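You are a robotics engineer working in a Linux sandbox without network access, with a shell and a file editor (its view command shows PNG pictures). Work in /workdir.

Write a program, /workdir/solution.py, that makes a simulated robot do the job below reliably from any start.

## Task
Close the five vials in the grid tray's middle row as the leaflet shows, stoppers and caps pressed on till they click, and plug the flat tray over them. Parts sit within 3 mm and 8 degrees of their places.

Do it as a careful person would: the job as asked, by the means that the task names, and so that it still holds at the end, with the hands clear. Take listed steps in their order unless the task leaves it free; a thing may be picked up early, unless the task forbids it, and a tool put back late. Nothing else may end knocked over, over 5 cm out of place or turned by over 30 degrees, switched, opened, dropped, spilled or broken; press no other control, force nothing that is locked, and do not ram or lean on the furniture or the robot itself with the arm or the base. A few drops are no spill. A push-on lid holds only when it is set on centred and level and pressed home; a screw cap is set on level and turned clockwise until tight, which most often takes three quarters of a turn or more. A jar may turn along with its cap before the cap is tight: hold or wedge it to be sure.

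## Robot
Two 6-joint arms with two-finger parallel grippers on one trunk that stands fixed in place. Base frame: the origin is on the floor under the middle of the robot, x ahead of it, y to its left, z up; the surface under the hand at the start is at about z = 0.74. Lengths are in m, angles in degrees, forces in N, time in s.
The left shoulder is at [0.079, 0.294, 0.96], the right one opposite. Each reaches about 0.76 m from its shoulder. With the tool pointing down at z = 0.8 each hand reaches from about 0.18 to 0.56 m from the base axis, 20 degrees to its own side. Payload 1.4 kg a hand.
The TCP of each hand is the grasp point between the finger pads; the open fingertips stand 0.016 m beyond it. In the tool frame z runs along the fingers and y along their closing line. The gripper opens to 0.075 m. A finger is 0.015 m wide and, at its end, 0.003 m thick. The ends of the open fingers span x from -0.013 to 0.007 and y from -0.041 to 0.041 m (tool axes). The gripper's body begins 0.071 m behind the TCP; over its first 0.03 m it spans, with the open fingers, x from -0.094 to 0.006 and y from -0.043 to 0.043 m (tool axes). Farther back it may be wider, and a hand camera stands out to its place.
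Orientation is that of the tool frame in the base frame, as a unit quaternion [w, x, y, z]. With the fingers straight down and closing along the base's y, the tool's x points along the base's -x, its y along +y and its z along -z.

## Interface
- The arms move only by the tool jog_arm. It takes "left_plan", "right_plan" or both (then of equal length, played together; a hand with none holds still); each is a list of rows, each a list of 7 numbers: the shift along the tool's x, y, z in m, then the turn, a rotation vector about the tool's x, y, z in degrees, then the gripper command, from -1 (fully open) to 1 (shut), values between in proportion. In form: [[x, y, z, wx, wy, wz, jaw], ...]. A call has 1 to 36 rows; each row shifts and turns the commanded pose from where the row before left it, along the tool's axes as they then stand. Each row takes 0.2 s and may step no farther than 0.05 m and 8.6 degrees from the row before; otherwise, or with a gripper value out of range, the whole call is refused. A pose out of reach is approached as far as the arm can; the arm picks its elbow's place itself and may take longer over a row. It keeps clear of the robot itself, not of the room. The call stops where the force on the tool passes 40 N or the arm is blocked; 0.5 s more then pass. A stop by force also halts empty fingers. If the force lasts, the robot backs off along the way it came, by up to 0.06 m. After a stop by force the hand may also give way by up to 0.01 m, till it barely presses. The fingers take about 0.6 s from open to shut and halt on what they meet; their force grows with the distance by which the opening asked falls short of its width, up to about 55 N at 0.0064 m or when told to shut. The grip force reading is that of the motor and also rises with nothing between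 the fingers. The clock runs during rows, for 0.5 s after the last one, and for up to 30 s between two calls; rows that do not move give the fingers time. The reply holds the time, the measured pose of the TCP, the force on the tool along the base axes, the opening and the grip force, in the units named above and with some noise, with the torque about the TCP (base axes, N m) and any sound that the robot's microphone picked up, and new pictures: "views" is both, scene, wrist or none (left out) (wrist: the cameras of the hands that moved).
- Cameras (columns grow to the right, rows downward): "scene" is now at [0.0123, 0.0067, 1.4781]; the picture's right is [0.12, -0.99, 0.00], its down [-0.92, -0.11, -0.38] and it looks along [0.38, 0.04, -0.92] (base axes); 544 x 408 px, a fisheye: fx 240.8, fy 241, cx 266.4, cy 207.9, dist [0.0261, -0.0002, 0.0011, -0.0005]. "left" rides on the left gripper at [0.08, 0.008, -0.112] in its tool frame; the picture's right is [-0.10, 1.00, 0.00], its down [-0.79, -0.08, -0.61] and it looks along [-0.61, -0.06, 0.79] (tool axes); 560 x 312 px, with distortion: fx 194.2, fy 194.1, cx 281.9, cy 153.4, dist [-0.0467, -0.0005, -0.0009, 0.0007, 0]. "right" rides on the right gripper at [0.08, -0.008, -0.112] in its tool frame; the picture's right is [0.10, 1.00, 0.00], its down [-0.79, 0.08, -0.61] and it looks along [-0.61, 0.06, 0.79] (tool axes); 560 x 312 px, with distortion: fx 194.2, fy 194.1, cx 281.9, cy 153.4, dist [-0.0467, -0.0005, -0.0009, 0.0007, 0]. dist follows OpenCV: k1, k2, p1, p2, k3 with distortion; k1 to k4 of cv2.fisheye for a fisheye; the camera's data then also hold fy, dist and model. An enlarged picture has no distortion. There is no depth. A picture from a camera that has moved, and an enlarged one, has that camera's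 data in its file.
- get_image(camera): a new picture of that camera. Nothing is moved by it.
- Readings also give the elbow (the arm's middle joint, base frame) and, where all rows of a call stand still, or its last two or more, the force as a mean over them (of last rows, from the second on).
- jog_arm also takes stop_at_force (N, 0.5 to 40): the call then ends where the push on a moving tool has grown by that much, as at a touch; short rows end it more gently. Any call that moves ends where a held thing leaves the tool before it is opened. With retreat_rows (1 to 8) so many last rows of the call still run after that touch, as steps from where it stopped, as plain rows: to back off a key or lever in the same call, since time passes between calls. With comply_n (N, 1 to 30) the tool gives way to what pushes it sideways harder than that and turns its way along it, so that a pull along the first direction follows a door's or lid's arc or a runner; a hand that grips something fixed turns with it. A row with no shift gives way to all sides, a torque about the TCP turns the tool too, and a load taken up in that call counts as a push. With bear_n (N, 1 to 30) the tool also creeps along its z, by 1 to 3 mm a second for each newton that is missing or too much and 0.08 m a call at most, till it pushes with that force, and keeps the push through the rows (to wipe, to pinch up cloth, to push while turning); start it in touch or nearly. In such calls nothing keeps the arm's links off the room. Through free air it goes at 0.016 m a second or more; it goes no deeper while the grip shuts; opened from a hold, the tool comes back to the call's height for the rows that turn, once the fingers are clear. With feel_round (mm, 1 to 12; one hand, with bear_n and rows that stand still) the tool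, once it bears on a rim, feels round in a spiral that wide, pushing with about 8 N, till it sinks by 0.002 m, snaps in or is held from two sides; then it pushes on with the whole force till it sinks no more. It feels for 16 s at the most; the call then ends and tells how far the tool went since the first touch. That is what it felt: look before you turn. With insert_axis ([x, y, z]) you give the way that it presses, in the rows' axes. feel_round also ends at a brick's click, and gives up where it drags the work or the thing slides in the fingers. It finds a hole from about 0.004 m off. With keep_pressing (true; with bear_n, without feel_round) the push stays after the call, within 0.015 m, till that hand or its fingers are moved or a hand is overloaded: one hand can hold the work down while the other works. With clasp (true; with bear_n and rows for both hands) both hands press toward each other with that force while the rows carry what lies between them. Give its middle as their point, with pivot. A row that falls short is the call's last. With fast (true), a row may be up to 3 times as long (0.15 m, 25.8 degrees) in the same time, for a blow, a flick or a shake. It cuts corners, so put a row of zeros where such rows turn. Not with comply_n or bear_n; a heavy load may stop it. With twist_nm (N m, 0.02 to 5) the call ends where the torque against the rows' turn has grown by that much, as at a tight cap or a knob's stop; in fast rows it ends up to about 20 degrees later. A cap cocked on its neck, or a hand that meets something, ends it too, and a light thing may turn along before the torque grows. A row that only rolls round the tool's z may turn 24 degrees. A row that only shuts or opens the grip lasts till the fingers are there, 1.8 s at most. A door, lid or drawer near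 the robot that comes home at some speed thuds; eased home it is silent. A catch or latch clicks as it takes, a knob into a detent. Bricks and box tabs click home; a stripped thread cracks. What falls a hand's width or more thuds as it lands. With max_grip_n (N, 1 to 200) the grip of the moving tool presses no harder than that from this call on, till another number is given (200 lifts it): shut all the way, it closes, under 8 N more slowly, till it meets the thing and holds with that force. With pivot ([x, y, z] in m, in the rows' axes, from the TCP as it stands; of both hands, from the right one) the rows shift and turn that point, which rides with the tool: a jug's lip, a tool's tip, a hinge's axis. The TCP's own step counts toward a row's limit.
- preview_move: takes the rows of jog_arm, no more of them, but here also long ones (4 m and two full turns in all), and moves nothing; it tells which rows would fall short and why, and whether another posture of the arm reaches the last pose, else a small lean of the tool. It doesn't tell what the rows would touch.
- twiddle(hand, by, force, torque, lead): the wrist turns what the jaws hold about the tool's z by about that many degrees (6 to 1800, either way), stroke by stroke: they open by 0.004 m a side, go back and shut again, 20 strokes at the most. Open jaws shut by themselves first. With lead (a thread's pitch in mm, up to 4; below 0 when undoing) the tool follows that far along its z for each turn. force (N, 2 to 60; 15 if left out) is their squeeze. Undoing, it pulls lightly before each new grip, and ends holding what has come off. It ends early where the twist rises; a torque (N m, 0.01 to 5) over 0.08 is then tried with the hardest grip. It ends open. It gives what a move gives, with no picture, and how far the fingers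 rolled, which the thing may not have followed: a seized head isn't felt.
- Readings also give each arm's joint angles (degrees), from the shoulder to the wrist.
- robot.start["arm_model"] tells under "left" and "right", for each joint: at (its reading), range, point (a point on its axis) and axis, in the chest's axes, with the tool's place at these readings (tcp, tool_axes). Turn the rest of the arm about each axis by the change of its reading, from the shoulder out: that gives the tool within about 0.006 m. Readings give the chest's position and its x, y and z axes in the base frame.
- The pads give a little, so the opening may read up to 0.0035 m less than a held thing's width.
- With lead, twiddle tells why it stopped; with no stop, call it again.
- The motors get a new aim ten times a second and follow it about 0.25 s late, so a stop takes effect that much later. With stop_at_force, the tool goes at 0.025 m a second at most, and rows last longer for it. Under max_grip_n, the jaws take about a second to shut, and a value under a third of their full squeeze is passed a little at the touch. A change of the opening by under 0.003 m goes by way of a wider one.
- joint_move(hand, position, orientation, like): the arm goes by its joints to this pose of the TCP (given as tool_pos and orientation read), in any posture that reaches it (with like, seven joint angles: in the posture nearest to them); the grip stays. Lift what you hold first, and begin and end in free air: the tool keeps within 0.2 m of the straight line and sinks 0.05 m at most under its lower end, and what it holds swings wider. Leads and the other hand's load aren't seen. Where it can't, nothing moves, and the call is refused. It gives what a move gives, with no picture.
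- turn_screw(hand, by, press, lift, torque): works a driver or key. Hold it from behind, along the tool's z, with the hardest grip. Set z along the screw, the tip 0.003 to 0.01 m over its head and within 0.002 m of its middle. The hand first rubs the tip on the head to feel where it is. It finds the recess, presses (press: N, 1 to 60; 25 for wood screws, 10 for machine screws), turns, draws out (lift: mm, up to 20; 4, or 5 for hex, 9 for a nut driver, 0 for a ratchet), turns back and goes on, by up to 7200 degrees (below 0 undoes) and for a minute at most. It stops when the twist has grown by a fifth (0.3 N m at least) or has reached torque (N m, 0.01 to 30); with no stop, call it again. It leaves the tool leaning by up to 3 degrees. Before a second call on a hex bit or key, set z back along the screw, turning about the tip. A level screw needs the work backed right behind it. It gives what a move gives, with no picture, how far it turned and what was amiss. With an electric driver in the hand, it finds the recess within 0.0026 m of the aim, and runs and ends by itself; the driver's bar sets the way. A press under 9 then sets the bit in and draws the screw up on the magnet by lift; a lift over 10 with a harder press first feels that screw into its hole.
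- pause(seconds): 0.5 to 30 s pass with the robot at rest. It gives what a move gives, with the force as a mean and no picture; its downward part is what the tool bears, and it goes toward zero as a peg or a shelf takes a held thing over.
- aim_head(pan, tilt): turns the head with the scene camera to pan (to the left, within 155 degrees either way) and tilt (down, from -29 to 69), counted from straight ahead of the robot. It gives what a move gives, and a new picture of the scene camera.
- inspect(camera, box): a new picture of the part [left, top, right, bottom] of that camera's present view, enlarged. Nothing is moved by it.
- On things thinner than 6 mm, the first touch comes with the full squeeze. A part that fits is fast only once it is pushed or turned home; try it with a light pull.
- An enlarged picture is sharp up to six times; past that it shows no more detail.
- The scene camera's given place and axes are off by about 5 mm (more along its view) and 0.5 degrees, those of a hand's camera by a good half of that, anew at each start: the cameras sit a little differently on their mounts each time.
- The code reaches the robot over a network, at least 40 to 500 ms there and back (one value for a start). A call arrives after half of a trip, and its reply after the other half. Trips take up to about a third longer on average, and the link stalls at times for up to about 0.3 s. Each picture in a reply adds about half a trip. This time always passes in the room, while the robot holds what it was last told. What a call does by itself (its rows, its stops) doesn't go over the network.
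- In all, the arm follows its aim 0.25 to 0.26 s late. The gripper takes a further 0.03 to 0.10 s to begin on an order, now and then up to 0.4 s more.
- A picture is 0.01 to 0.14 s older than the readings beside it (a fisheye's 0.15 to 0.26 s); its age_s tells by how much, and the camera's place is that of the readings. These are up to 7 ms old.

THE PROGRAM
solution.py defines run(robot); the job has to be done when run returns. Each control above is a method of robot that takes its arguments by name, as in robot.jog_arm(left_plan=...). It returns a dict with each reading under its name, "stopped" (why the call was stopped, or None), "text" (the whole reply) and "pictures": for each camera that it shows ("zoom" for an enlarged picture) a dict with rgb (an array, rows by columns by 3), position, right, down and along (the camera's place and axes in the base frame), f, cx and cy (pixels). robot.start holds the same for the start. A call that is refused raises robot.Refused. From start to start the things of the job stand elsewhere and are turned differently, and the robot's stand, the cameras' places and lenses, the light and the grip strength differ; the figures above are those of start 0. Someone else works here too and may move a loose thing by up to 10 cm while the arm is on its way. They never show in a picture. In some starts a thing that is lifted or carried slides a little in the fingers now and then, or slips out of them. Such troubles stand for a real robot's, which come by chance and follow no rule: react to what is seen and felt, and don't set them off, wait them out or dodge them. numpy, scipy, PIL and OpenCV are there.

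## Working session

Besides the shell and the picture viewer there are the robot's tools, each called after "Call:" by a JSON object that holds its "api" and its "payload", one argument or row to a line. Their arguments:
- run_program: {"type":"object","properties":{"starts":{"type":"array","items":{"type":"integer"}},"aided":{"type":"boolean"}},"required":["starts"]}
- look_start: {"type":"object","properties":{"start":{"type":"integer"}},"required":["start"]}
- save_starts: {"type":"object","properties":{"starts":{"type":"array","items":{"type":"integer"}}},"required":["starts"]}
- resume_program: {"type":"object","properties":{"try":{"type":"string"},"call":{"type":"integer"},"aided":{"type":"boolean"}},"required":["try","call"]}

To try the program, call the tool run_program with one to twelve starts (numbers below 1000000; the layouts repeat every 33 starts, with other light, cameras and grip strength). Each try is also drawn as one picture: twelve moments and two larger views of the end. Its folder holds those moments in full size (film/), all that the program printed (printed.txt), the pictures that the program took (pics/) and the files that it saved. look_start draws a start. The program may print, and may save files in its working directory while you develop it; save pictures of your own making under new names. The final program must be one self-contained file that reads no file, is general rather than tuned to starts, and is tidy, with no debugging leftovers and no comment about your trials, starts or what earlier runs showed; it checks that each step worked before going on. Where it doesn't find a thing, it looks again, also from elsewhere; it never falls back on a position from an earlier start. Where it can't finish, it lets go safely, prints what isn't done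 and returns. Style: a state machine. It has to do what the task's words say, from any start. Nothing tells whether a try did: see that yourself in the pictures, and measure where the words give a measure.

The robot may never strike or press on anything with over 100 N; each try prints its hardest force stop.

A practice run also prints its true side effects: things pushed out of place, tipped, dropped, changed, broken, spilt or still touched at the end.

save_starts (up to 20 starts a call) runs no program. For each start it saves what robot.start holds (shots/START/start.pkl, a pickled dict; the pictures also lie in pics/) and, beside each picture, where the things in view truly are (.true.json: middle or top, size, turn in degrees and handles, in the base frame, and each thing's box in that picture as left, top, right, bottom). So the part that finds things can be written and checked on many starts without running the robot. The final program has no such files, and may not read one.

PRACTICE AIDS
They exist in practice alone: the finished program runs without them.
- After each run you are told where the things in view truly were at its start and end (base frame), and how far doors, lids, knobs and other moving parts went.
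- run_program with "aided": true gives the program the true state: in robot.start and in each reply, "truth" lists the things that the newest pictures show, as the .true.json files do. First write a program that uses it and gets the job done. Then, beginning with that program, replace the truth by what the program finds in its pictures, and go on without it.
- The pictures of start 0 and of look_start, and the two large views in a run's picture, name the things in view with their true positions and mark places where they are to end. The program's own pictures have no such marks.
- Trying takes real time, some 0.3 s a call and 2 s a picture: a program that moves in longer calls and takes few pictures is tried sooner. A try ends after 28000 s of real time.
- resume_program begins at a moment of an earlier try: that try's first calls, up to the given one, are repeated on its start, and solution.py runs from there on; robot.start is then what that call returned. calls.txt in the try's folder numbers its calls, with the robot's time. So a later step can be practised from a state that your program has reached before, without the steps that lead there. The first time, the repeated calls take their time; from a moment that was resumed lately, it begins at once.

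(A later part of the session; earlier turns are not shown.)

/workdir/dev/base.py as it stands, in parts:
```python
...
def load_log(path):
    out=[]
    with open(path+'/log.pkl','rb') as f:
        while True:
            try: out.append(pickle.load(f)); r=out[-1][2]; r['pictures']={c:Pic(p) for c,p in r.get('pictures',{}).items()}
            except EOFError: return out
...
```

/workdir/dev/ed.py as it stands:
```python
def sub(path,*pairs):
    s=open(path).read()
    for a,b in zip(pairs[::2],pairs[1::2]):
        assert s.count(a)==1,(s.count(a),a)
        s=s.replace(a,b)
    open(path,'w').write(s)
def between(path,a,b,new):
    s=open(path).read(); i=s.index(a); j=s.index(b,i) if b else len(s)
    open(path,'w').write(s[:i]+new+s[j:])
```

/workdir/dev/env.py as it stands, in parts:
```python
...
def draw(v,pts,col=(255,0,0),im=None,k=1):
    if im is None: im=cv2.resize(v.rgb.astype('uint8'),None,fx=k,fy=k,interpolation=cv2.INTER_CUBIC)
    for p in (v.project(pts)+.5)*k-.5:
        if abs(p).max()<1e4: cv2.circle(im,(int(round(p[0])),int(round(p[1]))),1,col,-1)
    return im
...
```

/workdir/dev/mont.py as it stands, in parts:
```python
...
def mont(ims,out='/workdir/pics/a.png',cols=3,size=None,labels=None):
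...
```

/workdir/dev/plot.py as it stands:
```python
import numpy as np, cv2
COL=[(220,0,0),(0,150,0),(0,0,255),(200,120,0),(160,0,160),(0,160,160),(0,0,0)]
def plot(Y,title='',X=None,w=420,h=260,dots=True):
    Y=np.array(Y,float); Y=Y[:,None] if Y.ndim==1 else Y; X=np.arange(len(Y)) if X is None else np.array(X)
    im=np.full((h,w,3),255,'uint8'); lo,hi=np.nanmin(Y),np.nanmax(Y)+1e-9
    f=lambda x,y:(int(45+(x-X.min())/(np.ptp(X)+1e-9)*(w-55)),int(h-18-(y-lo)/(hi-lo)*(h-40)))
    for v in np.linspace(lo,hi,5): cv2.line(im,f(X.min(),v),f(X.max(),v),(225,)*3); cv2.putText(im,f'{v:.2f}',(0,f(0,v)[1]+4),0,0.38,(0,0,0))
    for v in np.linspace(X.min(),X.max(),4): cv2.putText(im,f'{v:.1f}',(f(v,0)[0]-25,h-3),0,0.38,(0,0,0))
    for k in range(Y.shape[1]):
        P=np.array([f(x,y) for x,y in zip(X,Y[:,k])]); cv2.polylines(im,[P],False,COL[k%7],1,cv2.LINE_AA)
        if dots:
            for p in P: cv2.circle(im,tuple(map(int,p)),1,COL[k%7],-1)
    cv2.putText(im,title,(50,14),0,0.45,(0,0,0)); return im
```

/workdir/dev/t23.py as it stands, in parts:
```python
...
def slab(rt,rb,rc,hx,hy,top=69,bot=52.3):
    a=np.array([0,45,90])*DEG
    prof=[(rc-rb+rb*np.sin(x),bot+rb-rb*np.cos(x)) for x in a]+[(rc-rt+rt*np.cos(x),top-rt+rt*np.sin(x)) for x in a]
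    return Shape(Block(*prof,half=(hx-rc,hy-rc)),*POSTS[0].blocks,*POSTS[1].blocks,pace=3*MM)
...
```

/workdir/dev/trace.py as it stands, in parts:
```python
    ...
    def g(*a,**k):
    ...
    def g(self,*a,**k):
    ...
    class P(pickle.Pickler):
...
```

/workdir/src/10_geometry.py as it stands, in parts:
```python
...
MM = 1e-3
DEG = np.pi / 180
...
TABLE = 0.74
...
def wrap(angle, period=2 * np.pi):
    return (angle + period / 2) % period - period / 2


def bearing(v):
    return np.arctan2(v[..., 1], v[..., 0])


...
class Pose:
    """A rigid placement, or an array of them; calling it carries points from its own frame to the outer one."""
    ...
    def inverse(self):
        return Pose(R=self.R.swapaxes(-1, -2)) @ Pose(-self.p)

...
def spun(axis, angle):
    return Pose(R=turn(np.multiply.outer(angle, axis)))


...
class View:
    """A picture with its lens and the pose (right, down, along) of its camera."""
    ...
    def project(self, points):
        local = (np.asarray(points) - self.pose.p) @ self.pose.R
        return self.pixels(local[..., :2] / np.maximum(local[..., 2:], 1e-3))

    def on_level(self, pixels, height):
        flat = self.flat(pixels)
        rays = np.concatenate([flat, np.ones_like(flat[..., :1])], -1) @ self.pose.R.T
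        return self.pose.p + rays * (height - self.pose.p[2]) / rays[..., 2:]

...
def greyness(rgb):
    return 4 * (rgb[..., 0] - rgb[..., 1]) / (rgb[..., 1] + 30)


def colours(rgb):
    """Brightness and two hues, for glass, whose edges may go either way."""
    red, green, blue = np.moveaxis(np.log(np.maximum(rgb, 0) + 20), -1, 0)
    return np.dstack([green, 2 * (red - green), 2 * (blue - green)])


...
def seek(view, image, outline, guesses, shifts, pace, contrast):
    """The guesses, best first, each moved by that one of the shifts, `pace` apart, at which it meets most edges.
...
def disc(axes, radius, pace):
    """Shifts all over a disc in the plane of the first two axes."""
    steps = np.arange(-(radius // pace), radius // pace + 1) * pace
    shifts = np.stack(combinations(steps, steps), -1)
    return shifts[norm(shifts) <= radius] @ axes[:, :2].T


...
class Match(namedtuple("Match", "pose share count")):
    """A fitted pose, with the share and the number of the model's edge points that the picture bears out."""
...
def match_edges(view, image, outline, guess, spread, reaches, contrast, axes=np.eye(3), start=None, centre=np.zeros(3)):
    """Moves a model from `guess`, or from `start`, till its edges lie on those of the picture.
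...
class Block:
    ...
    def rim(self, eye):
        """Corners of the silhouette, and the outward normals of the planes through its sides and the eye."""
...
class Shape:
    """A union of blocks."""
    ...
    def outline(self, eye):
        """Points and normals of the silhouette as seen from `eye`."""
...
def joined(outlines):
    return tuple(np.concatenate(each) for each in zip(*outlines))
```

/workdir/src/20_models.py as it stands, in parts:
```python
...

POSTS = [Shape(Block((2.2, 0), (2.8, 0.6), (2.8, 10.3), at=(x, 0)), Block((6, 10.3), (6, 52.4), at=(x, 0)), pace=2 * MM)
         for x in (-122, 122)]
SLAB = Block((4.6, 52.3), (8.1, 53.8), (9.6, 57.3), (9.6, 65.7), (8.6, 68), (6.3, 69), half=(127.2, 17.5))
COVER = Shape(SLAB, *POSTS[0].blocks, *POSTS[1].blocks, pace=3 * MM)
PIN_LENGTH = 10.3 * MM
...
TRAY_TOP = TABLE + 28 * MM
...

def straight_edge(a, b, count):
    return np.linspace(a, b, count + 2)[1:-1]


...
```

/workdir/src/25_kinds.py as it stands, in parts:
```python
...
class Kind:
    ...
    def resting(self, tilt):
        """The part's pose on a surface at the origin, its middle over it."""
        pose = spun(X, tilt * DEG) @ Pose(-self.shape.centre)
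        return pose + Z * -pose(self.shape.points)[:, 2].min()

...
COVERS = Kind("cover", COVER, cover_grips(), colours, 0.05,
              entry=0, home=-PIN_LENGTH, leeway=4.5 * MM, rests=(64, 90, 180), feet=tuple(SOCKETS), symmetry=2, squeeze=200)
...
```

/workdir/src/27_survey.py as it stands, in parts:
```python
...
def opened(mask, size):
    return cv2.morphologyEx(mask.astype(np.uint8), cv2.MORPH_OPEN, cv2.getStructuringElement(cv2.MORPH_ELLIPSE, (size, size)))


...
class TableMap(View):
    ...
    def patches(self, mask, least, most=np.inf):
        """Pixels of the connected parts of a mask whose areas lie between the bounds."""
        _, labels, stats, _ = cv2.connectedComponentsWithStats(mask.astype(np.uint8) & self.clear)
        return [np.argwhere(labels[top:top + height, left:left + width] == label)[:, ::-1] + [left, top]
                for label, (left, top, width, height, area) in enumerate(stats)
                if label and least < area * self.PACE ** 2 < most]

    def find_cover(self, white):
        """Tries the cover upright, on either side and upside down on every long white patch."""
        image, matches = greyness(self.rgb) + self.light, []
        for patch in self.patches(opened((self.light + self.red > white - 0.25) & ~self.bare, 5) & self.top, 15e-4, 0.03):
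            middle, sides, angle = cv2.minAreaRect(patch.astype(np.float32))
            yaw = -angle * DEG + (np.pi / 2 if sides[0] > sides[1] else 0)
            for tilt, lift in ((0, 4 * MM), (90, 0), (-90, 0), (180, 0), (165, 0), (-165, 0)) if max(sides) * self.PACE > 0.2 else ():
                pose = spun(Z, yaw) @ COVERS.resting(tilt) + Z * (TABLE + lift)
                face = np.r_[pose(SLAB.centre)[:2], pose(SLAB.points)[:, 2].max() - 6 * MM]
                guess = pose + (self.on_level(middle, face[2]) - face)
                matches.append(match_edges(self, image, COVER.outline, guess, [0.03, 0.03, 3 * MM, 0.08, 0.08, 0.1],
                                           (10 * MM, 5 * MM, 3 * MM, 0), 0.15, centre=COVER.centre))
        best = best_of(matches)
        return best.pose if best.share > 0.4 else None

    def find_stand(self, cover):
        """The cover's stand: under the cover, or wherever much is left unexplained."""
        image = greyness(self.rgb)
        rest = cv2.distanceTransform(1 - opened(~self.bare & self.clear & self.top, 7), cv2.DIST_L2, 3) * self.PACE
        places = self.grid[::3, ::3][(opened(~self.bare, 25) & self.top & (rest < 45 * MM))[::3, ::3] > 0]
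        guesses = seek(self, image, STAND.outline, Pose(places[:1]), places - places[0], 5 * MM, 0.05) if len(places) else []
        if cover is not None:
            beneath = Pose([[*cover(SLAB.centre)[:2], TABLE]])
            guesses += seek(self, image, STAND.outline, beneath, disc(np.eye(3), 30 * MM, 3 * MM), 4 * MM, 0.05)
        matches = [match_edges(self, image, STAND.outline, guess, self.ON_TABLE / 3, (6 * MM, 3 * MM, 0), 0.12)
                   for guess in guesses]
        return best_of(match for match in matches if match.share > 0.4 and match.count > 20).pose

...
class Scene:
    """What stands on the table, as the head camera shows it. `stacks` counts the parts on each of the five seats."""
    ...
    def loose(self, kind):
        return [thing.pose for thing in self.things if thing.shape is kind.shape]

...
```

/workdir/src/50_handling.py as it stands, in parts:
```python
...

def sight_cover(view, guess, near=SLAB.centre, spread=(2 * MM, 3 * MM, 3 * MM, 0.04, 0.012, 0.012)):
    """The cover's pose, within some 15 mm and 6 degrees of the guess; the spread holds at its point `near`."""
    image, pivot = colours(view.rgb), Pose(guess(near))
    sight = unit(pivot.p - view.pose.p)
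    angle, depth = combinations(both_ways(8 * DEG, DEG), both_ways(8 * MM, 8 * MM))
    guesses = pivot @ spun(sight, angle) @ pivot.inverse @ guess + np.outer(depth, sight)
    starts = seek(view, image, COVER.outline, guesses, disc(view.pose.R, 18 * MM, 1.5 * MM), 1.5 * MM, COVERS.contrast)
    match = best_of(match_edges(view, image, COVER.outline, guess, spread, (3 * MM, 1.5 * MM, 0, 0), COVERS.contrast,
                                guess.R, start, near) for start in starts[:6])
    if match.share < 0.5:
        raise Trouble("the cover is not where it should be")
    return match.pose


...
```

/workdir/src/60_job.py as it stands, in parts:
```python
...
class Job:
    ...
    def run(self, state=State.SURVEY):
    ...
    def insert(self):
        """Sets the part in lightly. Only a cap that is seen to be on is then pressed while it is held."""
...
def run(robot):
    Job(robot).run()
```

```bash
cd /workdir && export OMP_NUM_THREADS=1 OPENBLAS_NUM_THREADS=1 && python3 - <<'E'
import sys; sys.path.insert(0,'dev')
from ed import *
sub('src/50_handling.py','(2 * MM, 3 * MM, 3 * MM, 0.04, 0.012, 0.012)','(2 * MM, 3 * MM, 3 * MM, 0.08, 0.015, 0.015)')
between('src/27_survey.py','    def find_cover','    def find_stand','''    def find_cover(self, white):
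        """Tries the cover upright, toppled, on either side and upside down on every long white patch."""
        image, matches = greyness(self.rgb) + self.light, []
        for patch in self.patches(opened((self.light + self.red > white - 0.25) & ~self.bare, 5) & self.top, 15e-4, 0.03):
            middle, sides, angle = cv2.minAreaRect(patch.astype(np.float32))
            yaw = -angle * DEG + (np.pi / 2 if sides[0] > sides[1] else 0)
            for tilt in (0, 64, -64, 90, -90, 165, -165, 180) if max(sides) * self.PACE > 0.2 else ():
                pose = spun(Z, yaw) @ COVERS.resting(tilt) + Z * (TABLE + 3 * MM * (tilt == 0))
                face = np.r_[pose(SLAB.centre)[:2], pose(SLAB.points)[:, 2].max() - 6 * MM]
                guess = pose + (self.on_level(middle, face[2]) - face)
                guess = seek(self, image, COVER.outline, guess[None], disc(np.eye(3), 24 * MM, 2 * MM), 2 * MM, 0.05)[0]
                spread = [0.03, 0.03, 2 * MM, 0.12 if abs(tilt) == 165 else 0.015, 0.04, 0.1]
                matches.append(match_edges(self, image, COVER.outline, guess, spread, (6 * MM, 3 * MM, 0), 0.15,
                                           spun(Z, yaw).R, centre=COVER.centre))
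        best = best_of(matches)
        return best.pose if best.share > 0.4 else None

''')
E
cat > dev/t25.py <<'E'
"""survey's cover against the truth"""
from env import *
import env
from multiprocessing import Pool
_b=best_of; last=[]
def best_of(ms):
    ms=list(ms)
    if sys._getframe(1).f_code.co_name=='find_cover': last[:]=sorted(ms,key=lambda m:-m.merit)
    return _b(ms)
env.best_of=best_of
def one(run):
    L=load_log(run); o=[]; seen=None
    for i in range(len(L)-6):
        if not(L[i][0]=='aim_head' and L[i+1][0]=='inspect'): continue
        T=[t for r in L[i:i+7] for t in r[2]['truth']]; t=next((t for t in T if 'cover tray' in t['name']),None); g=next(t for t in T if 'grid' in t['name'])
        if t is None or t['centre']==seen: continue
        seen=t['centre']
        V=[View(L[i][2]['pictures']['scene'])]+[View(r['pictures']['zoom']) for n,k,r in L[i+1:i+7]]
        S=Scene(V,np.zeros(5)); p=(S.loose(COVERS)+[Pose()])[0]
        o.append(f"{run[5:]} {i} {(p(COVER.centre)-t['centre']-S.tray.p+np.r_[g['centre'][:2],TRAY_TOP])*1e3} tilt {p.tilt/DEG:.1f}/{t.get('tilt')} yaw {wrap(bearing(p.R[:,0])/DEG-t['yaw'],180):.1f} "+' '.join(f'{m.pose.tilt/DEG:.0f}:{m.share:.2f}/{m.count}' for m in last[:3]))
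    return '\n'.join(o)
if __name__=='__main__':
    with Pool(2) as P:
        for r in P.imap(one,sys.argv[1:]): print(r,flush=True)
E
python3 -W error::RuntimeWarning dev/t25.py runs/005_start* runs/020_start*
```

```text
005_start0 2 [ 3.4 -3.1 -1.7] tilt 179.5/180 yaw -0.6 179:0.88/221 173:0.80/205 179:0.78/194
005_start1 2 [ 1.2 -4.4 -0.2] tilt 89.3/90 yaw 0.5 89:0.82/225 91:0.73/198 161:0.61/170
005_start10 2 [ 3.1 -1.3 -1. ] tilt 2.0/2 yaw 0.1 2:0.90/217 179:0.46/115 171:0.45/110
005_start14 2 [-0.7 -2.   0.2] tilt 2.8/2 yaw 0.2 3:0.91/212 176:0.43/107 64:0.38/95
005_start16 2 [ 2.5 -1.3 -0. ] tilt 90.1/90 yaw 0.4 90:0.87/251 90:0.90/202 64:0.51/86
005_start2 2 [ 2.9 -2.5 -0. ] tilt 0.5/0 yaw 0.3 0:0.79/192 178:0.46/115 168:0.42/103
005_start3 2 [ 36.8 -26.4   0.4] tilt 161.9/3 yaw -0.4 162:0.82/192 3:0.78/193 65:0.53/117
005_start4 2 [-6.5 -0.1  3.3] tilt 0.3/0 yaw -0.3 0:0.92/218 177:0.46/112 64:0.39/102
005_start5 2 [-0.8 -5.1 -0. ] tilt 1.6/0 yaw 0.2 2:0.84/197 179:0.46/112 90:0.34/96
005_start7 2 [-2.5  4.   1.8] tilt 1.4/0 yaw -0.4 1:0.91/216 166:0.54/133 178:0.46/112
005_start8 2 [-3.5 -0.8  7.2] tilt 179.5/180 yaw 0.1 179:0.96/240 177:0.91/225 180:0.89/220
005_start9 2 [ -0.3 -13.5  -0.7] tilt 170.9/164 yaw 1.8 171:0.79/196 164:0.76/181 1:0.67/165
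020_start0 3 [ 3.7 -2.9 -1.7] tilt 179.5/180 yaw -0.6 180:0.85/213 173:0.79/202 179:0.71/177
020_start0 63 [-262.2  500.1 -949.5] tilt 0.0/130 yaw -25.0 
020_start0 73 [-264.2  501.1 -952.5] tilt 0.0/130 yaw -25.0 
020_start0 98 [ 1.4  0.4 -1.4] tilt 65.7/66 yaw -0.0 66:0.94/229 179:0.82/191 169:0.71/182
020_start1 3 [ 1.5 -4.1 -0.2] tilt 89.2/90 yaw 0.4 89:0.82/224 91:0.73/198 161:0.61/169
020_start1 67 [ 0.  -2.6  0.1] tilt 89.8/90 yaw -0.4 90:0.91/259 90:0.72/206 62:0.57/163
020_start11 3 [-0.  -3.   0.7] tilt 0.6/0 yaw 0.4 1:0.84/197 179:0.47/116 179:0.45/111
020_start13 3 [ 2.6 -1.8  1.2] tilt 0.8/0 yaw -0.3 1:0.92/222 170:0.42/104 173:0.41/102
020_start19 3 [-2.8  0.1  2.8] tilt 0.8/0 yaw 0.0 1:0.82/201 161:0.72/176 176:0.43/109
020_start19 65 [-0.6 -1.4  0.1] tilt 0.7/0 yaw 0.5 1:0.89/219 162:0.45/111 171:0.40/104
020_start19 106 [-1.6 -0.4  1.3] tilt 90.0/90 yaw -0.6 90:0.93/250 90:0.79/212 163:0.66/180
020_start6 3 [-0.2 -1.7  0.4] tilt 0.6/0 yaw -0.2 1:0.87/208 170:0.40/100 64:0.33/87
```

```bash
cd /workdir && export OMP_NUM_THREADS=1 OPENBLAS_NUM_THREADS=1 && grep -n "def sight_held_cover\|def find_cover" src/*.py && python3 - <<'E'
import sys; sys.path.insert(0,'dev')
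from ed import *
sub('src/20_models.py','''def straight_edge(a, b, count):''','''def cover_ends_outline(eye):
    """The cover's outline, thinned along its sides: only its ends and posts tell how it lies."""
    points, normals = COVER.outline(eye)
    keep = (abs(points[:, 0]) > 114 * MM) | (np.arange(len(points)) % 4 == 0)
    return points[keep], normals[keep]


def straight_edge(a, b, count):''')
sub('src/27_survey.py',"seek(self, image, COVER.outline, guess[None]","seek(self, image, cover_ends_outline, guess[None]","match_edges(self, image, COVER.outline, guess, spread","match_edges(self, image, cover_ends_outline, guess, spread")
E
python3 -W error::RuntimeWarning dev/t25.py runs/005_start* runs/020_start* runs/019_start*
```

```text
src/27_survey.py:112:    def find_cover(self, white):
src/50_handling.py:74:def sight_held_cover(view, tool, grip):
005_start0 2 [ 2.4 -2.2 -0.4] tilt 179.9/180 yaw -0.6 180:0.80/112 179:0.71/97 174:0.66/97
005_start1 2 [ 1.2 -4.4 -0.1] tilt 89.6/90 yaw 0.5 90:0.72/117 91:0.56/91 162:0.37/60
005_start10 2 [ 3.7 -1.6 -1.7] tilt 2.1/2 yaw 0.1 2:0.80/103 179:0.43/57 174:0.39/54
005_start14 2 [-0.2 -2.1 -0.5] tilt 2.9/2 yaw 0.4 3:0.86/101 173:0.34/49 167:0.33/43
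005_start16 2 [ 2.5 -1.4 -0.1] tilt 90.1/90 yaw 0.4 90:0.79/142 90:0.82/93 179:0.33/45
005_start2 2 [ 3.6 -2.6 -0.8] tilt 0.3/0 yaw 0.3 0:0.72/93 178:0.43/59 173:0.33/47
005_start3 2 [ 36.6 -25.9   0.2] tilt 160.6/3 yaw -1.0 161:0.67/80 2:0.39/55 64:0.43/46
005_start4 2 [-6.6 -0.1  3.3] tilt 0.2/0 yaw -0.3 0:0.85/104 170:0.33/47 179:0.31/41
005_start5 2 [-0.4 -5.1 -0.6] tilt 1.7/0 yaw 0.2 2:0.76/91 179:0.41/54 169:0.34/49
005_start7 2 [-3.1  4.2  2.6] tilt 1.3/0 yaw -0.4 1:0.82/102 166:0.44/57 178:0.41/56
005_start8 2 [-2.6 -1.4  6. ] tilt 178.6/180 yaw 0.1 179:0.96/129 179:0.94/126 180:0.88/118
005_start9 2 [  1.3 -19.3  -1.1] tilt 177.6/164 yaw 2.9 178:0.40/60 177:0.40/56 164:0.35/43
020_start0 3 [ 2.7 -1.9 -0.4] tilt 179.9/180 yaw -0.7 180:0.79/111 179:0.70/95 174:0.66/97
020_start0 63 [-262.2  500.1 -949.5] tilt 0.0/130 yaw -25.0 
020_start0 73 [-264.2  501.1 -952.5] tilt 0.0/130 yaw -25.0 
020_start0 98 [ 1.   0.7 -0.9] tilt 65.0/66 yaw 0.1 65:0.89/116 65:0.89/116 169:0.49/70
020_start1 3 [ 1.6 -4.1 -0.1] tilt 89.6/90 yaw 0.4 90:0.72/118 91:0.56/91 162:0.37/61
020_start1 67 [ 0.1 -2.6  0.1] tilt 89.9/90 yaw -0.5 90:0.85/149 90:0.54/95 64:0.36/56
020_start11 3 [ 1.  -3.3 -0.7] tilt 0.3/0 yaw 0.6 0:0.79/95 179:0.34/46 175:0.30/42
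020_start13 3 [ 4.1 -2.1 -0.4] tilt 0.9/0 yaw -0.3 1:0.84/107 170:0.37/49 179:0.36/49
020_start19 3 [-3.   0.2  3.1] tilt 0.8/0 yaw 0.0 1:0.73/98 163:0.45/60 170:0.31/47
020_start19 65 [ 0.2 -1.7 -0.8] tilt 0.5/0 yaw 0.6 0:0.81/107 179:0.36/51 165:0.34/45
020_start19 106 [-1.6 -0.4  1.2] tilt 90.0/90 yaw -0.6 90:0.87/137 90:0.63/99 163:0.44/69
020_start6 3 [ 0.6 -1.7 -0.7] tilt 0.5/0 yaw -0.1 1:0.81/100 175:0.31/43 179:0.31/41
019_start1 3 [ 1.6 -4.1  0. ] tilt 89.6/90 yaw 0.4 90:0.73/119 91:0.56/92 161:0.37/61
019_start10 3 [ 4.1 -1.4 -1.8] tilt 2.1/2 yaw 0.1 2:0.80/102 178:0.44/59 170:0.38/51
019_start14 3 [ 0.3 -1.8 -0.5] tilt 2.9/2 yaw 0.3 3:0.86/102 64:0.32/46 173:0.32/46
019_start16 3 [ 2.8 -1.2 -0.1] tilt 90.1/90 yaw 0.4 90:0.79/142 90:0.82/93 179:0.32/44
019_start3 3 [ 36.7 -25.9   0.3] tilt 160.6/3 yaw -0.9 161:0.69/84 2:0.38/54 64:0.43/46
019_start5 3 [ 0.3 -4.8 -0.5] tilt 1.6/0 yaw 0.1 2:0.78/94 179:0.42/55 169:0.30/43
019_start7 3 [-3.   4.3  2.7] tilt 1.4/0 yaw -0.4 1:0.82/102 168:0.44/57 178:0.34/48
```

```bash
cd /workdir && export OMP_NUM_THREADS=1 OPENBLAS_NUM_THREADS=1 && cat > dev/t26.py <<'E'
from t25 import *
ims=[]
for a in sys.argv[1:]:
    run,i=a.split(':'); i=int(i); L=load_log('runs/'+run)
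    V=[View(L[i][2]['pictures']['scene'])]+[View(r['pictures']['zoom']) for n,k,r in L[i+1:i+7]]
    S=Scene(V,np.zeros(5)); M=S.map; im=None
    t=next(t for r in L[i:i+7] for t in r[2]['truth'] if 'cover tray' in t['name'])
    im=draw(M,np.zeros((0,3)),k=3)
    for m,c in zip(last[:2],((255,0,0),(0,0,255))): im=draw(M,m.pose(COVER.outline(m.pose.inverse(M.pose.p))[0]),c,im,k=3)
    x,y=(M.project(np.array(t['centre']))*3).astype(int); ims.append(im[max(y-400,0):y+400,max(x-400,0):x+400][::-1,::-1])
mont(ims,cols=3,size=650)
E
python3 dev/t26.py 005_start3:2 005_start9:2 005_start8:2
```

```text
(no output)
```

View /workdir/pics/a.png

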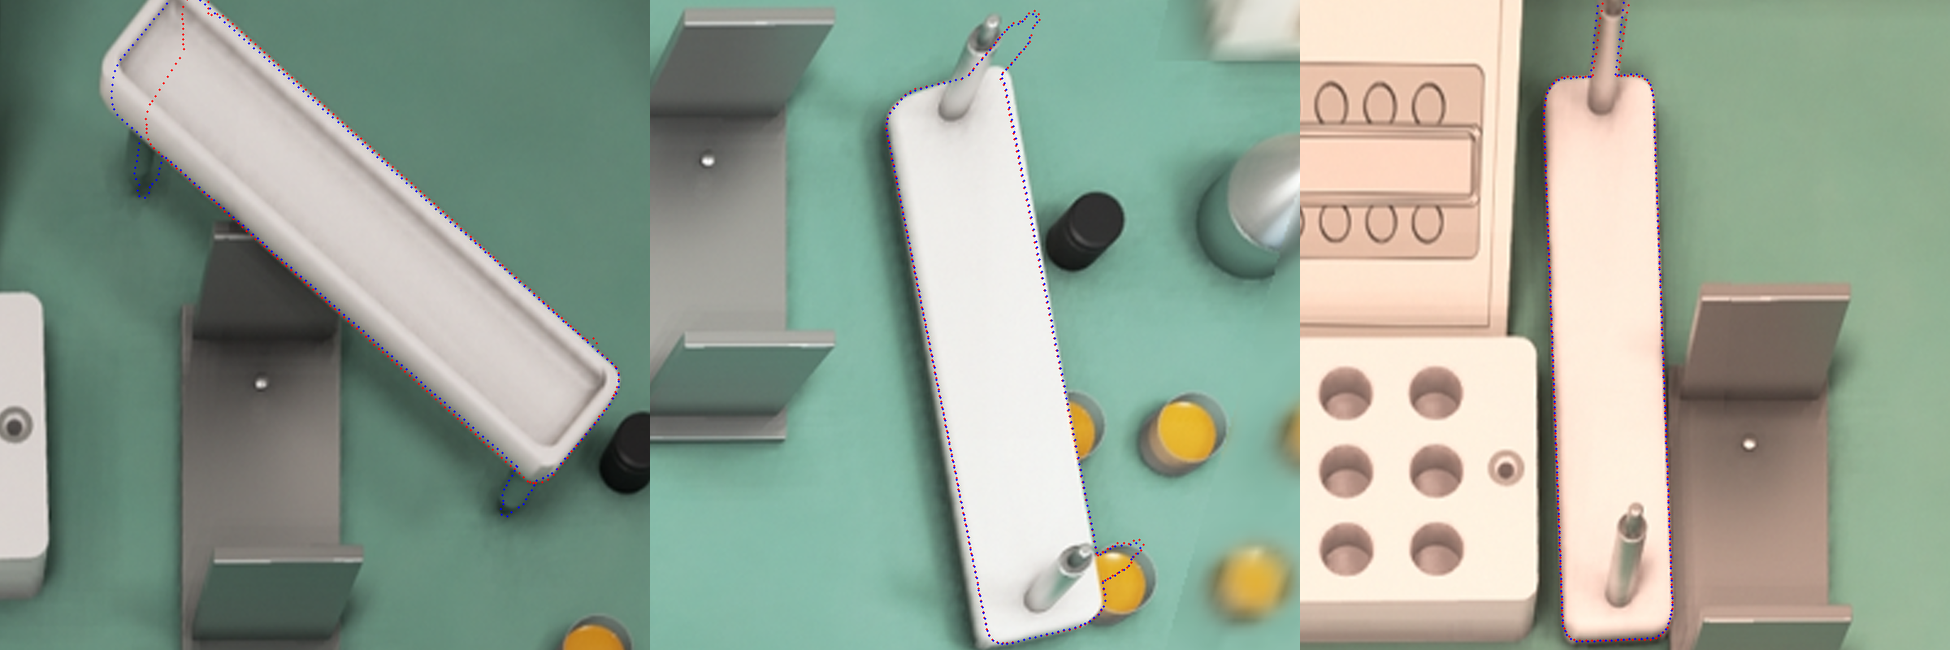

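```bash
cd /workdir && export OMP_NUM_THREADS=1 OPENBLAS_NUM_THREADS=1 && python3 - <<'E'
import sys; sys.path.insert(0,'dev')
from ed import *
between('src/20_models.py','def cover_ends_outline','def straight_edge','''def cover_outline(eye, sides=1):
    """The silhouette, with the posts where they stand before the slab; of the long sides only every so many points."""
    parts = [shape.outline(eye) for shape in ((COVER,) if eye[2] > SLAB.centre[2] else (PLATE, *POSTS))]
    points, normals = joined(parts)
    keep = (abs(points[:, 0]) > 114 * MM) | (np.arange(len(points)) % sides == 0)
    return points[keep], normals[keep]


''')
sub('src/20_models.py',"at=(x, 0)), pace=2 * MM)","at=(x, 0)), pace=3 * MM)","COVER = Shape(SLAB,","PLATE = Shape(SLAB, pace=3 * MM)\nCOVER = Shape(SLAB,")
between('src/27_survey.py','    def find_cover','    def find_stand','''    def find_cover(self, white):
        """Tries the cover at every roll on every long white patch; those at which it would rest alone count more."""
        image, outline, matches = IMG(self), partial(cover_outline, sides=SIDES), []
        for patch in self.patches(opened((self.light + self.red > white - 0.25) & ~self.bare, 5) & self.top, 15e-4, 0.03):
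            middle, sides, angle = cv2.minAreaRect(patch.astype(np.float32))
            lengthwise = spun(Z, -angle * DEG + (np.pi / 2 if sides[0] > sides[1] else 0))
            for tilt in (-64, 64, *range(-165, 181, 15)) if max(sides) * self.PACE > 0.2 else ():
                alone = abs(tilt) in (0, *COVERS.rests)
                pose = lengthwise @ COVERS.resting(tilt) + Z * (TABLE + 3 * MM * (tilt == 0))
                face = np.r_[pose(SLAB.centre)[:2], pose(SLAB.points)[:, 2].max() - 6 * MM]
                match = match_edges(self, image, outline, pose + (self.on_level(middle, face[2]) - face),
                                    [0.03, 0.03, 3 * MM, 0.015 if alone else 0.1, 0.08, 0.1],
                                    (10 * MM, 5 * MM, 3 * MM, 0), CONTRAST, lengthwise.R, centre=SLAB.centre)
                matches.append(match._replace(count=match.count * (1.2 if alone else 1)))
        best = best_of(matches)
        return best.pose if best.share > 0.4 else None

''')
E
cat > /tmp/v.py <<'E'
import sys; sys.path.insert(0,'/workdir/dev')
from t25 import *
for name,img,sides,c in (('signed',lambda s:greyness(s.rgb)+s.light,2,.15),('col',lambda s:colours(s.rgb),2,.1)):
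    env.IMG,env.SIDES,env.CONTRAST=img,sides,c; print(name)
    with Pool(2) as P:
        for r in P.imap(one,sorted(glob.glob('runs/005_start*'))+['runs/020_start0','runs/020_start19']): print(r,flush=True)
E
time python3 /tmp/v.py
```

```text
signed
005_start0 2 [ 3.8 -3.2 -2.2] tilt 179.7/180 yaw -0.5 180:0.64/181.2 173:0.57/135 16:0.59/111
005_start1 2 [ 1.9 -4.6 -0.7] tilt 89.5/90 yaw 0.4 89:0.63/180.0 89:0.67/159 89:0.65/154
005_start10 2 [ 2.8 -1.  -0.6] tilt 2.0/2 yaw 0.1 2:0.86/170.4 2:0.85/141 6:0.81/133
005_start14 2 [-1.1 -1.7  0.7] tilt 2.7/2 yaw 0.3 3:0.88/165.6 3:0.89/140 6:0.82/124
005_start16 2 [ 2.7 -1.4 -0.2] tilt 90.1/90 yaw 0.4 90:0.83/214.79999999999998 90:0.83/178 90:0.80/165.6
005_start2 2 [ 2.4 -2.1  0.5] tilt 0.3/0 yaw 0.2 0:0.79/158.4 1:0.77/127 6:0.69/115
005_start3 2 [-1.3 -2.7  5.5] tilt 5.2/3 yaw 3.1 5:0.74/157.2 36:0.80/115 7:0.65/111
005_start4 2 [-6.5 -0.2  3.2] tilt 0.2/0 yaw -0.3 0:0.88/170.4 1:0.88/142 3:0.88/141
005_start5 2 [-1.2 -4.7  0.6] tilt 1.5/0 yaw 0.1 2:0.81/153.6 7:0.74/115 2:0.72/113
005_start7 2 [-2.1  3.7  1.3] tilt 1.2/0 yaw -0.3 1:0.86/168.0 2:0.87/142 1:0.86/140
005_start8 2 [-0.4 -1.1  3.3] tilt 179.8/180 yaw 0.2 180:0.68/192.0 180:0.73/172 37:0.64/112
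005_start9 2 [ -0.5 -15.1  -0.1] tilt 174.3/164 yaw 2.4 174:0.57/134 4:0.63/106 1:0.56/115.19999999999999
020_start0 3 [ 4.1 -3.  -2.2] tilt 179.8/180 yaw -0.5 180:0.63/178.79999999999998 173:0.58/137 17:0.59/110
020_start0 63 [-262.2  500.1 -949.5] tilt 0.0/130 yaw -25.0 
020_start0 73 [-264.2  501.1 -952.5] tilt 0.0/130 yaw -25.0 
020_start0 98 [ 1.6  0.2 -2.3] tilt 65.1/66 yaw -0.2 65:0.92/186.0 67:0.92/158 67:0.89/151
020_start19 3 [-2.6 -0.1  2.5] tilt 0.7/0 yaw 0.1 1:0.78/158.4 2:0.80/132 1:0.76/132
020_start19 65 [-1.1 -1.   0.7] tilt 0.6/0 yaw 0.5 1:0.85/171.6 0:0.84/142 4:0.75/125
020_start19 106 [-2.  -0.1  1.9] tilt 90.1/90 yaw -0.5 90:0.90/210.0 90:0.90/175 90:0.90/174
col
005_start0 2 [ 3.5 -2.8 -1.8] tilt 179.8/180 yaw -0.4 180:0.74/207.6 173:0.70/165 180:0.68/160
005_start1 2 [ 0.9 -4.8 -0.9] tilt 89.2/90 yaw 0.4 89:0.76/214.79999999999998 90:0.76/180 89:0.74/176
005_start10 2 [ 2.6 -0.8 -0.3] tilt 2.0/2 yaw 0.1 2:0.89/177.6 8:0.74/121 24:0.70/114
005_start14 2 [-1.4 -1.5  0.9] tilt 2.5/2 yaw 0.2 3:0.97/182.4 3:0.95/150 5:0.93/143
005_start16 2 [ 1.1 -1.   0.2] tilt 90.4/90 yaw 0.3 90:0.81/210.0 90:0.84/174.0 90:0.84/146
005_start2 2 [ 1.6 -1.8  1.1] tilt 0.4/0 yaw 0.2 0:0.91/182.4 1:0.84/138 6:0.73/121
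005_start3 2 [-1.8 -3.2  5.6] tilt 4.1/3 yaw 1.8 4:0.71/151.2 4:0.76/134 35:0.80/115
005_start4 2 [-6.6 -0.   3.4] tilt 0.3/0 yaw -0.3 0:0.89/172.79999999999998 2:0.93/149 4:0.82/132
005_start5 2 [-2.1 -4.2  1.7] tilt 1.5/0 yaw 0.0 1:0.88/166.79999999999998 2:0.84/133 7:0.76/119
005_start7 2 [-2.3  3.9  1.6] tilt 1.3/0 yaw -0.4 1:0.90/174.0 2:0.93/151 1:0.89/144
005_start8 2 [ 1.5 -1.2  1.4] tilt 179.7/180 yaw 0.2 180:0.83/234.0 176:0.66/155 165:0.64/151
005_start9 2 [-18.3  -2.5 -13.3] tilt 30.0/164 yaw -1.6 30:0.81/120 1:0.68/140.4 4:0.66/116
020_start0 3 [ 3.9 -2.6 -1.9] tilt 179.8/180 yaw -0.5 180:0.69/195.6 173:0.69/164 180:0.67/158
020_start0 63 [-262.2  500.1 -949.5] tilt 0.0/130 yaw -25.0 
020_start0 73 [-264.2  501.1 -952.5] tilt 0.0/130 yaw -25.0 
020_start0 98 [ 1.6  0.3 -1.7] tilt 65.4/66 yaw 0.0 65:0.99/200.4 67:0.96/168 67:0.94/163
020_start19 3 [-3.4  0.7  3.5] tilt 0.9/0 yaw 0.0 1:0.86/175.2 1:0.88/152 1:0.82/137
020_start19 65 [-1.  -1.2  0.3] tilt 0.6/0 yaw 0.5 1:0.95/192.0 0:0.95/162 3:0.91/152
020_start19 106 [-1.7 -0.5  1.7] tilt 90.4/90 yaw -0.5 90:0.90/208.79999999999998 91:0.90/175 90:0.90/175
real	0m30.233s
user	0m54.990s
sys	0m2.452s
```

```bash
cd /workdir && export OMP_NUM_THREADS=1 OPENBLAS_NUM_THREADS=1 && cat > /tmp/v.py <<'E'
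import sys; sys.path.insert(0,'/workdir/dev')
from t25 import *
env.IMG,env.SIDES,env.CONTRAST=lambda s:greyness(s.rgb)+s.light,2,.15
me=env.match_edges; G=[]
def m2(v,i,o,g,*a,**k):
    m=me(v,i,o,g,*a,**k)
    if sys._getframe(1).f_code.co_name=='find_cover': G.append((g,m,i))
    return m
env.match_edges=m2; ims=[]
for s,tl in ((3,0),(9,165)):
    G.clear(); L=load_log(f'runs/005_start{s}'); i=2
    V=[View(L[i][2]['pictures']['scene'])]+[View(r['pictures']['zoom']) for n,k,r in L[i+1:i+7]]
    S=Scene(V,np.zeros(5)); M=S.map
    t=next(t for r in L[i:i+7] for t in r[2]['truth'] if 'cover tray' in t['name']); print(t)
    for g,m,img in G:
        if abs(g.tilt/DEG-tl)>1: continue
        im=cv2.resize(np.dstack([np.clip(img*70+190,0,255)]*3).astype('uint8'),None,fx=3,fy=3)
        for p,c in zip((g,m.pose),((0,0,255),(255,0,0))): im=draw(M,p(cover_outline(p.inverse(M.pose.p))[0]),c,im,k=3)
        x,y=(M.project(g(SLAB.centre))*3).astype(int); ims.append(im[max(y-420,0):y+420,max(x-420,0):x+420][::-1,::-1]); print(m.pose.tilt/DEG,m.share,m.count)
mont(ims,cols=3,size=650)
E
P=3 python3 /tmp/v.py
```

```text
{'name': 'flat white cover tray', 'centre': [0.655, -0.204, 0.779], 'size': [0.274, 0.054, 0.069], 'yaw': -130.0, 'tilt': 3, 'foot_top_z': [0.738, 0.82]}
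5.249674430566545 0.7359550561797753 131
{'name': 'flat white cover tray', 'centre': [0.48, -0.452, 0.781], 'size': [0.274, 0.054, 0.069], 'yaw': 10.0, 'tilt': 164, 'foot_top_z': [0.74, 0.821]}
174.2914517164177 0.5726495726495726 134
163.9146123445829 0.4847161572052402 111
```

View /workdir/pics/a.png

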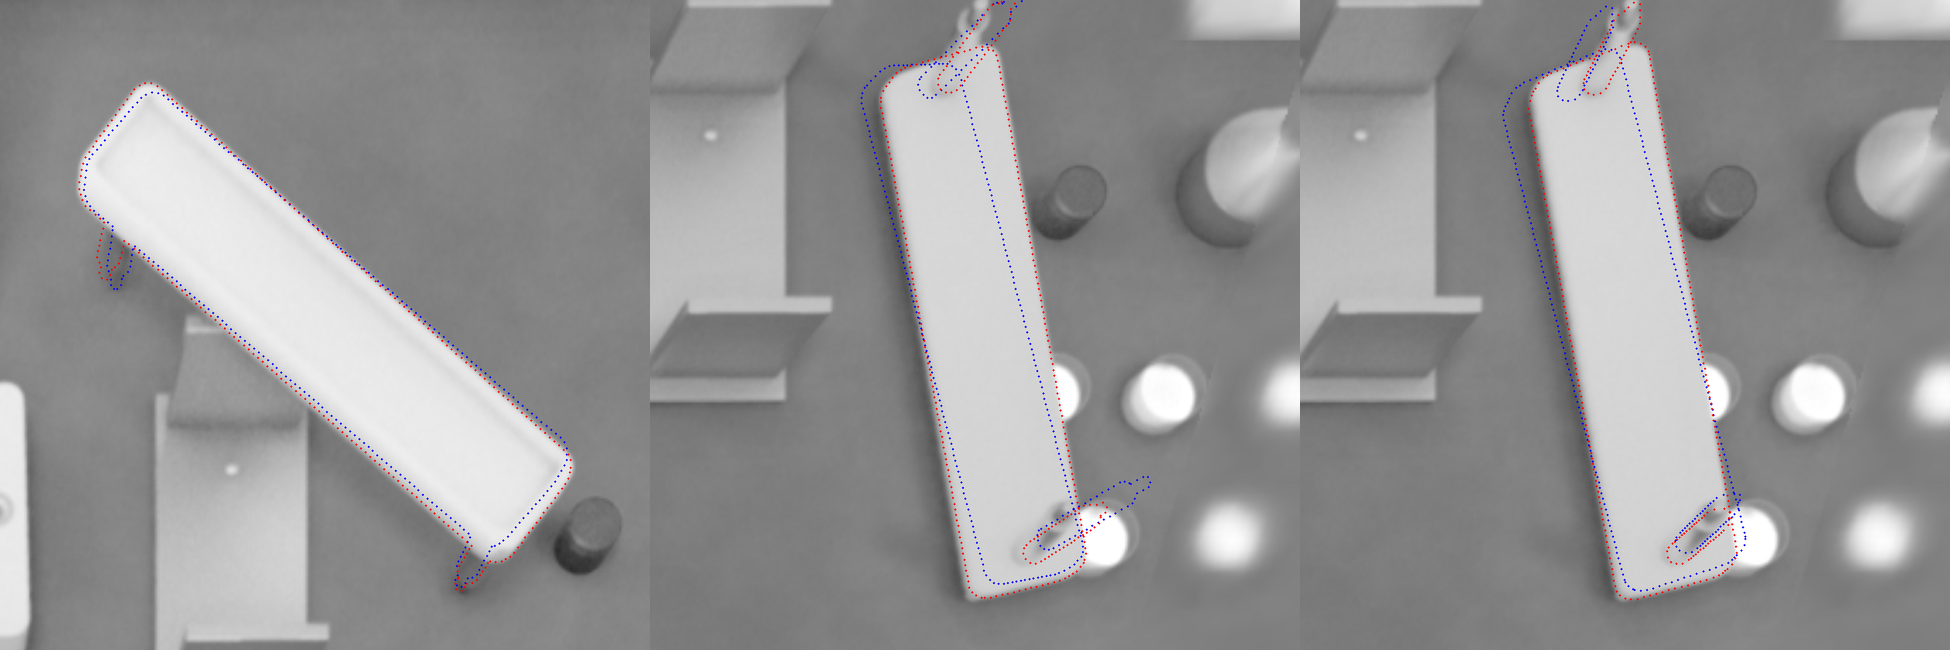

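```bash
cd /workdir && export OMP_NUM_THREADS=1 OPENBLAS_NUM_THREADS=1 && python3 - <<'E'
import sys; sys.path.insert(0,'dev')
from ed import *
between('src/20_models.py','def cover_outline','def straight_edge','''def cover_outline(eye):
    """The silhouette, and the darker posts where they stand before the slab."""
    parts, sides = [COVER.outline(eye)], SLAB.rim(eye)[1]
    for points, normals in (post.outline(eye) for post in POSTS if eye[2] < SLAB.centre[2]):
        before = ((points - eye) @ sides.T).max(1) < 0
        parts.append((points[before], -normals[before]))
    return joined(parts)


''')
sub('src/20_models.py',"at=(x, 0)), pace=3 * MM)","at=(x, 0)), pace=2 * MM)","PLATE = Shape(SLAB, pace=3 * MM)\n","")
sub('src/27_survey.py',"image, outline, matches = IMG(self), partial(cover_outline, sides=SIDES), []","image, matches = greyness(self.rgb) + self.light, []\n        bright = (self.light + self.red > white - 0.25) & (self.blue > -0.4) & ~self.bare",
"opened((self.light + self.red > white - 0.25) & ~self.bare, 5)","opened(bright, 5)",
"match_edges(self, image, outline, pose +","match_edges(self, image, cover_outline, pose +",
"[0.03, 0.03, 3 * MM, 0.015 if alone else 0.1, 0.08, 0.1]","[0.03, 0.03, 5 * MM, 0.015 if alone else 0.1, 0.04, 0.1]",
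"(10 * MM, 5 * MM, 3 * MM, 0), CONTRAST","(10 * MM, 5 * MM, 3 * MM, 0, 0), 0.15")
E
sed -i 's/{m.count}/{m.count:.0f}/' dev/t25.py; time python3 dev/t25.py runs/005_start* runs/020_start{0,19} runs/019_start3
```

```text
005_start0 2 [ 9.2 -7.3 -9.9] tilt 178.9/180 yaw -0.2 179:0.79/310 179:0.79/256 174:0.72/230
005_start1 2 [ 2.1 -5.1 -1.5] tilt 89.4/90 yaw 0.6 89:0.74/283 89:0.76/240 88:0.76/238
005_start10 2 [0.6 0.5 2.2] tilt 1.7/2 yaw -0.0 2:0.90/262 2:0.90/219 5:0.86/208
005_start14 2 [-3.1 -0.4  3.6] tilt 2.2/2 yaw 0.0 2:0.91/254 2:0.91/211 4:0.91/208
005_start16 2 [ 2.9 -1.5 -0.4] tilt 90.0/90 yaw 0.4 90:0.87/301 90:0.86/256 90:0.87/251
005_start2 2 [-1.3 -0.4  4.5] tilt 0.4/0 yaw 0.0 0:0.84/245 0:0.84/204 5:0.78/189
005_start3 2 [-8.2 -0.4 12.4] tilt 3.2/3 yaw 0.9 3:0.86/258 65:0.83/218 4:0.85/212
005_start4 2 [-6.2 -0.3  2.9] tilt 0.2/0 yaw -0.3 0:0.91/259 1:0.92/218 2:0.92/217
005_start5 2 [-4.1 -3.2  4.7] tilt 1.0/0 yaw -0.1 1:0.83/235 1:0.85/199 2:0.82/192
005_start7 2 [-0.1  2.6 -1.3] tilt 0.9/0 yaw -0.2 1:0.91/259 2:0.91/218 3:0.91/218
005_start8 2 [-4.6 -0.4  8.3] tilt 179.7/180 yaw 0.1 180:0.75/304 179:0.77/258 179:0.76/257
005_start9 2 [  1.4 -12.1  -4.2] tilt 164.5/164 yaw 1.3 165:0.62/204 2:0.65/193 68:0.72/172
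020_start0 3 [  9.6  -7.1 -10.1] tilt 178.9/180 yaw -0.2 179:0.79/307 179:0.79/256 174:0.70/226
020_start0 63 [-262.2  500.1 -949.5] tilt 0.0/130 yaw -25.0 
020_start0 73 [-264.2  501.1 -952.5] tilt 0.0/130 yaw -25.0 
020_start0 98 [ 2.3 -0.4 -3.8] tilt 65.4/66 yaw -0.3 65:0.94/275 67:0.94/230 67:0.93/229
020_start19 3 [-1.8 -0.8  1.5] tilt 0.6/0 yaw 0.1 1:0.82/241 2:0.84/201 1:0.82/199
020_start19 65 [-3.5  0.3  3.2] tilt 0.9/0 yaw 0.3 1:0.89/264 1:0.89/218 3:0.88/213
020_start19 106 [-2.7  0.3  3. ] tilt 90.2/90 yaw -0.3 90:0.94/302 90:0.93/251 90:0.93/251
019_start3 3 [-7.9 -0.6 12.3] tilt 3.2/3 yaw 0.9 3:0.86/259 53:0.85/188 8:0.80/190
real	0m17.242s
user	0m30.931s
sys	0m1.585s
```

```bash
cd /workdir && export OMP_NUM_THREADS=1 OPENBLAS_NUM_THREADS=1 && python3 - <<'E'
import sys; sys.path.insert(0,'dev')
from ed import *
between('src/27_survey.py','    def find_cover','    def find_stand','''    def fit_cover(self, image, middle, lengthwise, tilt):
        """Its size gives its height but roughly, so it is put on the table if it is near; a likely pose counts more."""
        alone, level = abs(tilt) in (0, *COVERS.rests), TABLE + 2.5 * MM * (tilt == 0)
        guess = lengthwise @ COVERS.resting(tilt) + Z * level
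        face = np.r_[guess(SLAB.centre)[:2], guess(SLAB.points)[:, 2].max() - 6 * MM]
        pose, share, count = match_edges(self, image, cover_outline, guess + (self.on_level(middle, face[2]) - face),
                                         [0.03, 0.03, 5 * MM, 0.015 if alone else 0.1, 0.04, 0.1],
                                         (10 * MM, 5 * MM, 3 * MM, 0, 0), 0.15, lengthwise.R, centre=SLAB.centre)
        gap, sight = pose(COVER.points)[:, 2].min() - level, pose(SLAB.centre) - self.pose.p
        if abs(gap) > 16 * MM:
            return Match(pose, share, 0.6 * count * (gap > 0))
        return Match(pose + sight * -gap / sight[2], share, count * (1.2 if alone else 1))

    def find_cover(self, white):
        """Tries the cover at every roll on every long white patch."""
        image, matches = greyness(self.rgb) + self.light, []
        bright = (self.light + self.red > white - 0.25) & (self.blue > -0.4) & ~self.bare
        for patch in self.patches(opened(bright, 5) & self.top, 15e-4, 0.03):
            middle, sides, angle = cv2.minAreaRect(patch.astype(np.float32))
            if max(sides) * self.PACE > 0.2:
                lengthwise = spun(Z, -angle * DEG + (np.pi / 2 if sides[0] > sides[1] else 0))
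                matches += [self.fit_cover(image, middle, lengthwise, tilt) for tilt in (-64, 64, *range(-165, 181, 15))]
        return best_of(match for match in matches if match.share > 0.4 and match.count).pose

''')
E
time python3 dev/t25.py runs/005_start* runs/020_start{0,1,6,11,13,19} runs/019_start3
```

```text
005_start0 2 [-1.4 -0.7  3. ] tilt 178.9/180 yaw -0.2 179:0.79/310 179:0.79/256 174:0.72/230
005_start1 2 [-0.5 -3.7  1.4] tilt 89.4/90 yaw 0.6 89:0.74/283 89:0.76/240 88:0.76/238
005_start10 2 [ 1.9 -0.4  0.6] tilt 1.7/2 yaw -0.0 2:0.90/262 2:0.90/219 5:0.86/208
005_start14 2 [-2.6 -0.7  2.9] tilt 2.3/2 yaw 0.0 2:0.91/254 2:0.91/211 4:0.91/208
005_start16 2 [ 0.6 -0.8  1.9] tilt 90.0/90 yaw 0.4 90:0.87/301 90:0.86/256 90:0.87/251
005_start2 2 [ 4.3 -3.  -1.5] tilt 0.4/0 yaw 0.0 0:0.84/245 0:0.84/204 5:0.78/189
005_start3 2 [-0.  -3.1  4. ] tilt 3.2/3 yaw 0.9 3:0.86/258 4:0.85/212 60:0.85/186
005_start4 2 [-6.4 -0.2  3. ] tilt 0.2/0 yaw -0.3 0:0.92/260 1:0.92/218 2:0.92/217
005_start5 2 [-0.8 -4.9  0.1] tilt 1.0/0 yaw -0.1 1:0.84/238 1:0.85/199 2:0.82/192
005_start7 2 [-4.8  5.   4.8] tilt 0.9/0 yaw -0.2 1:0.91/259 2:0.91/218 3:0.91/218
005_start8 2 [ 1.9 -1.3  1.1] tilt 179.7/180 yaw 0.1 180:0.75/304 179:0.77/258 179:0.76/257
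005_start9 2 [-27.3  19.   -0.6] tilt 1.6/164 yaw -1.3 2:0.66/194 165:0.62/204 68:0.72/172
020_start0 3 [-1.  -0.5  3. ] tilt 178.9/180 yaw -0.2 179:0.79/307 179:0.79/256 174:0.70/226
020_start0 63 [-262.2  500.1 -949.5] tilt 0.0/130 yaw -25.0 
020_start0 73 [-264.2  501.1 -952.5] tilt 0.0/130 yaw -25.0 
020_start0 98 [-0.4  2.1  2.6] tilt 65.4/66 yaw -0.3 65:0.94/275 67:0.94/230 67:0.93/229
020_start1 3 [ 0.1 -3.6  1.1] tilt 89.3/90 yaw 0.5 89:0.76/290 89:0.76/240 89:0.75/238
020_start1 67 [-1.2 -1.8  2.4] tilt 89.8/90 yaw -0.4 90:0.91/311 90:0.91/260 90:0.89/255
020_start6 3 [ 1.6 -2.  -1.8] tilt 0.2/0 yaw -0.4 0:0.85/245 0:0.86/205 2:0.86/205
020_start11 3 [ 0.8 -3.2 -0.3] tilt 0.9/0 yaw 0.1 1:0.84/240 2:0.84/198 7:0.77/178
020_start13 3 [ 5.4 -2.2 -1.7] tilt 0.3/0 yaw -0.3 0:0.91/266 13:0.81/196 11:0.79/191
020_start19 3 [-4.   0.9  4.2] tilt 0.6/0 yaw 0.1 1:0.82/241 2:0.84/201 1:0.82/199
020_start19 65 [-0.1 -1.5 -0.4] tilt 0.8/0 yaw 0.3 1:0.89/264 1:0.89/218 3:0.88/213
020_start19 106 [-1.4 -0.7  1. ] tilt 90.2/90 yaw -0.3 90:0.94/302 90:0.93/251 90:0.93/251
019_start3 3 [ 0.  -3.1  4.1] tilt 3.2/3 yaw 1.0 3:0.86/259 53:0.85/188 8:0.80/190
real	0m23.427s
user	0m40.210s
sys	0m2.005s
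```

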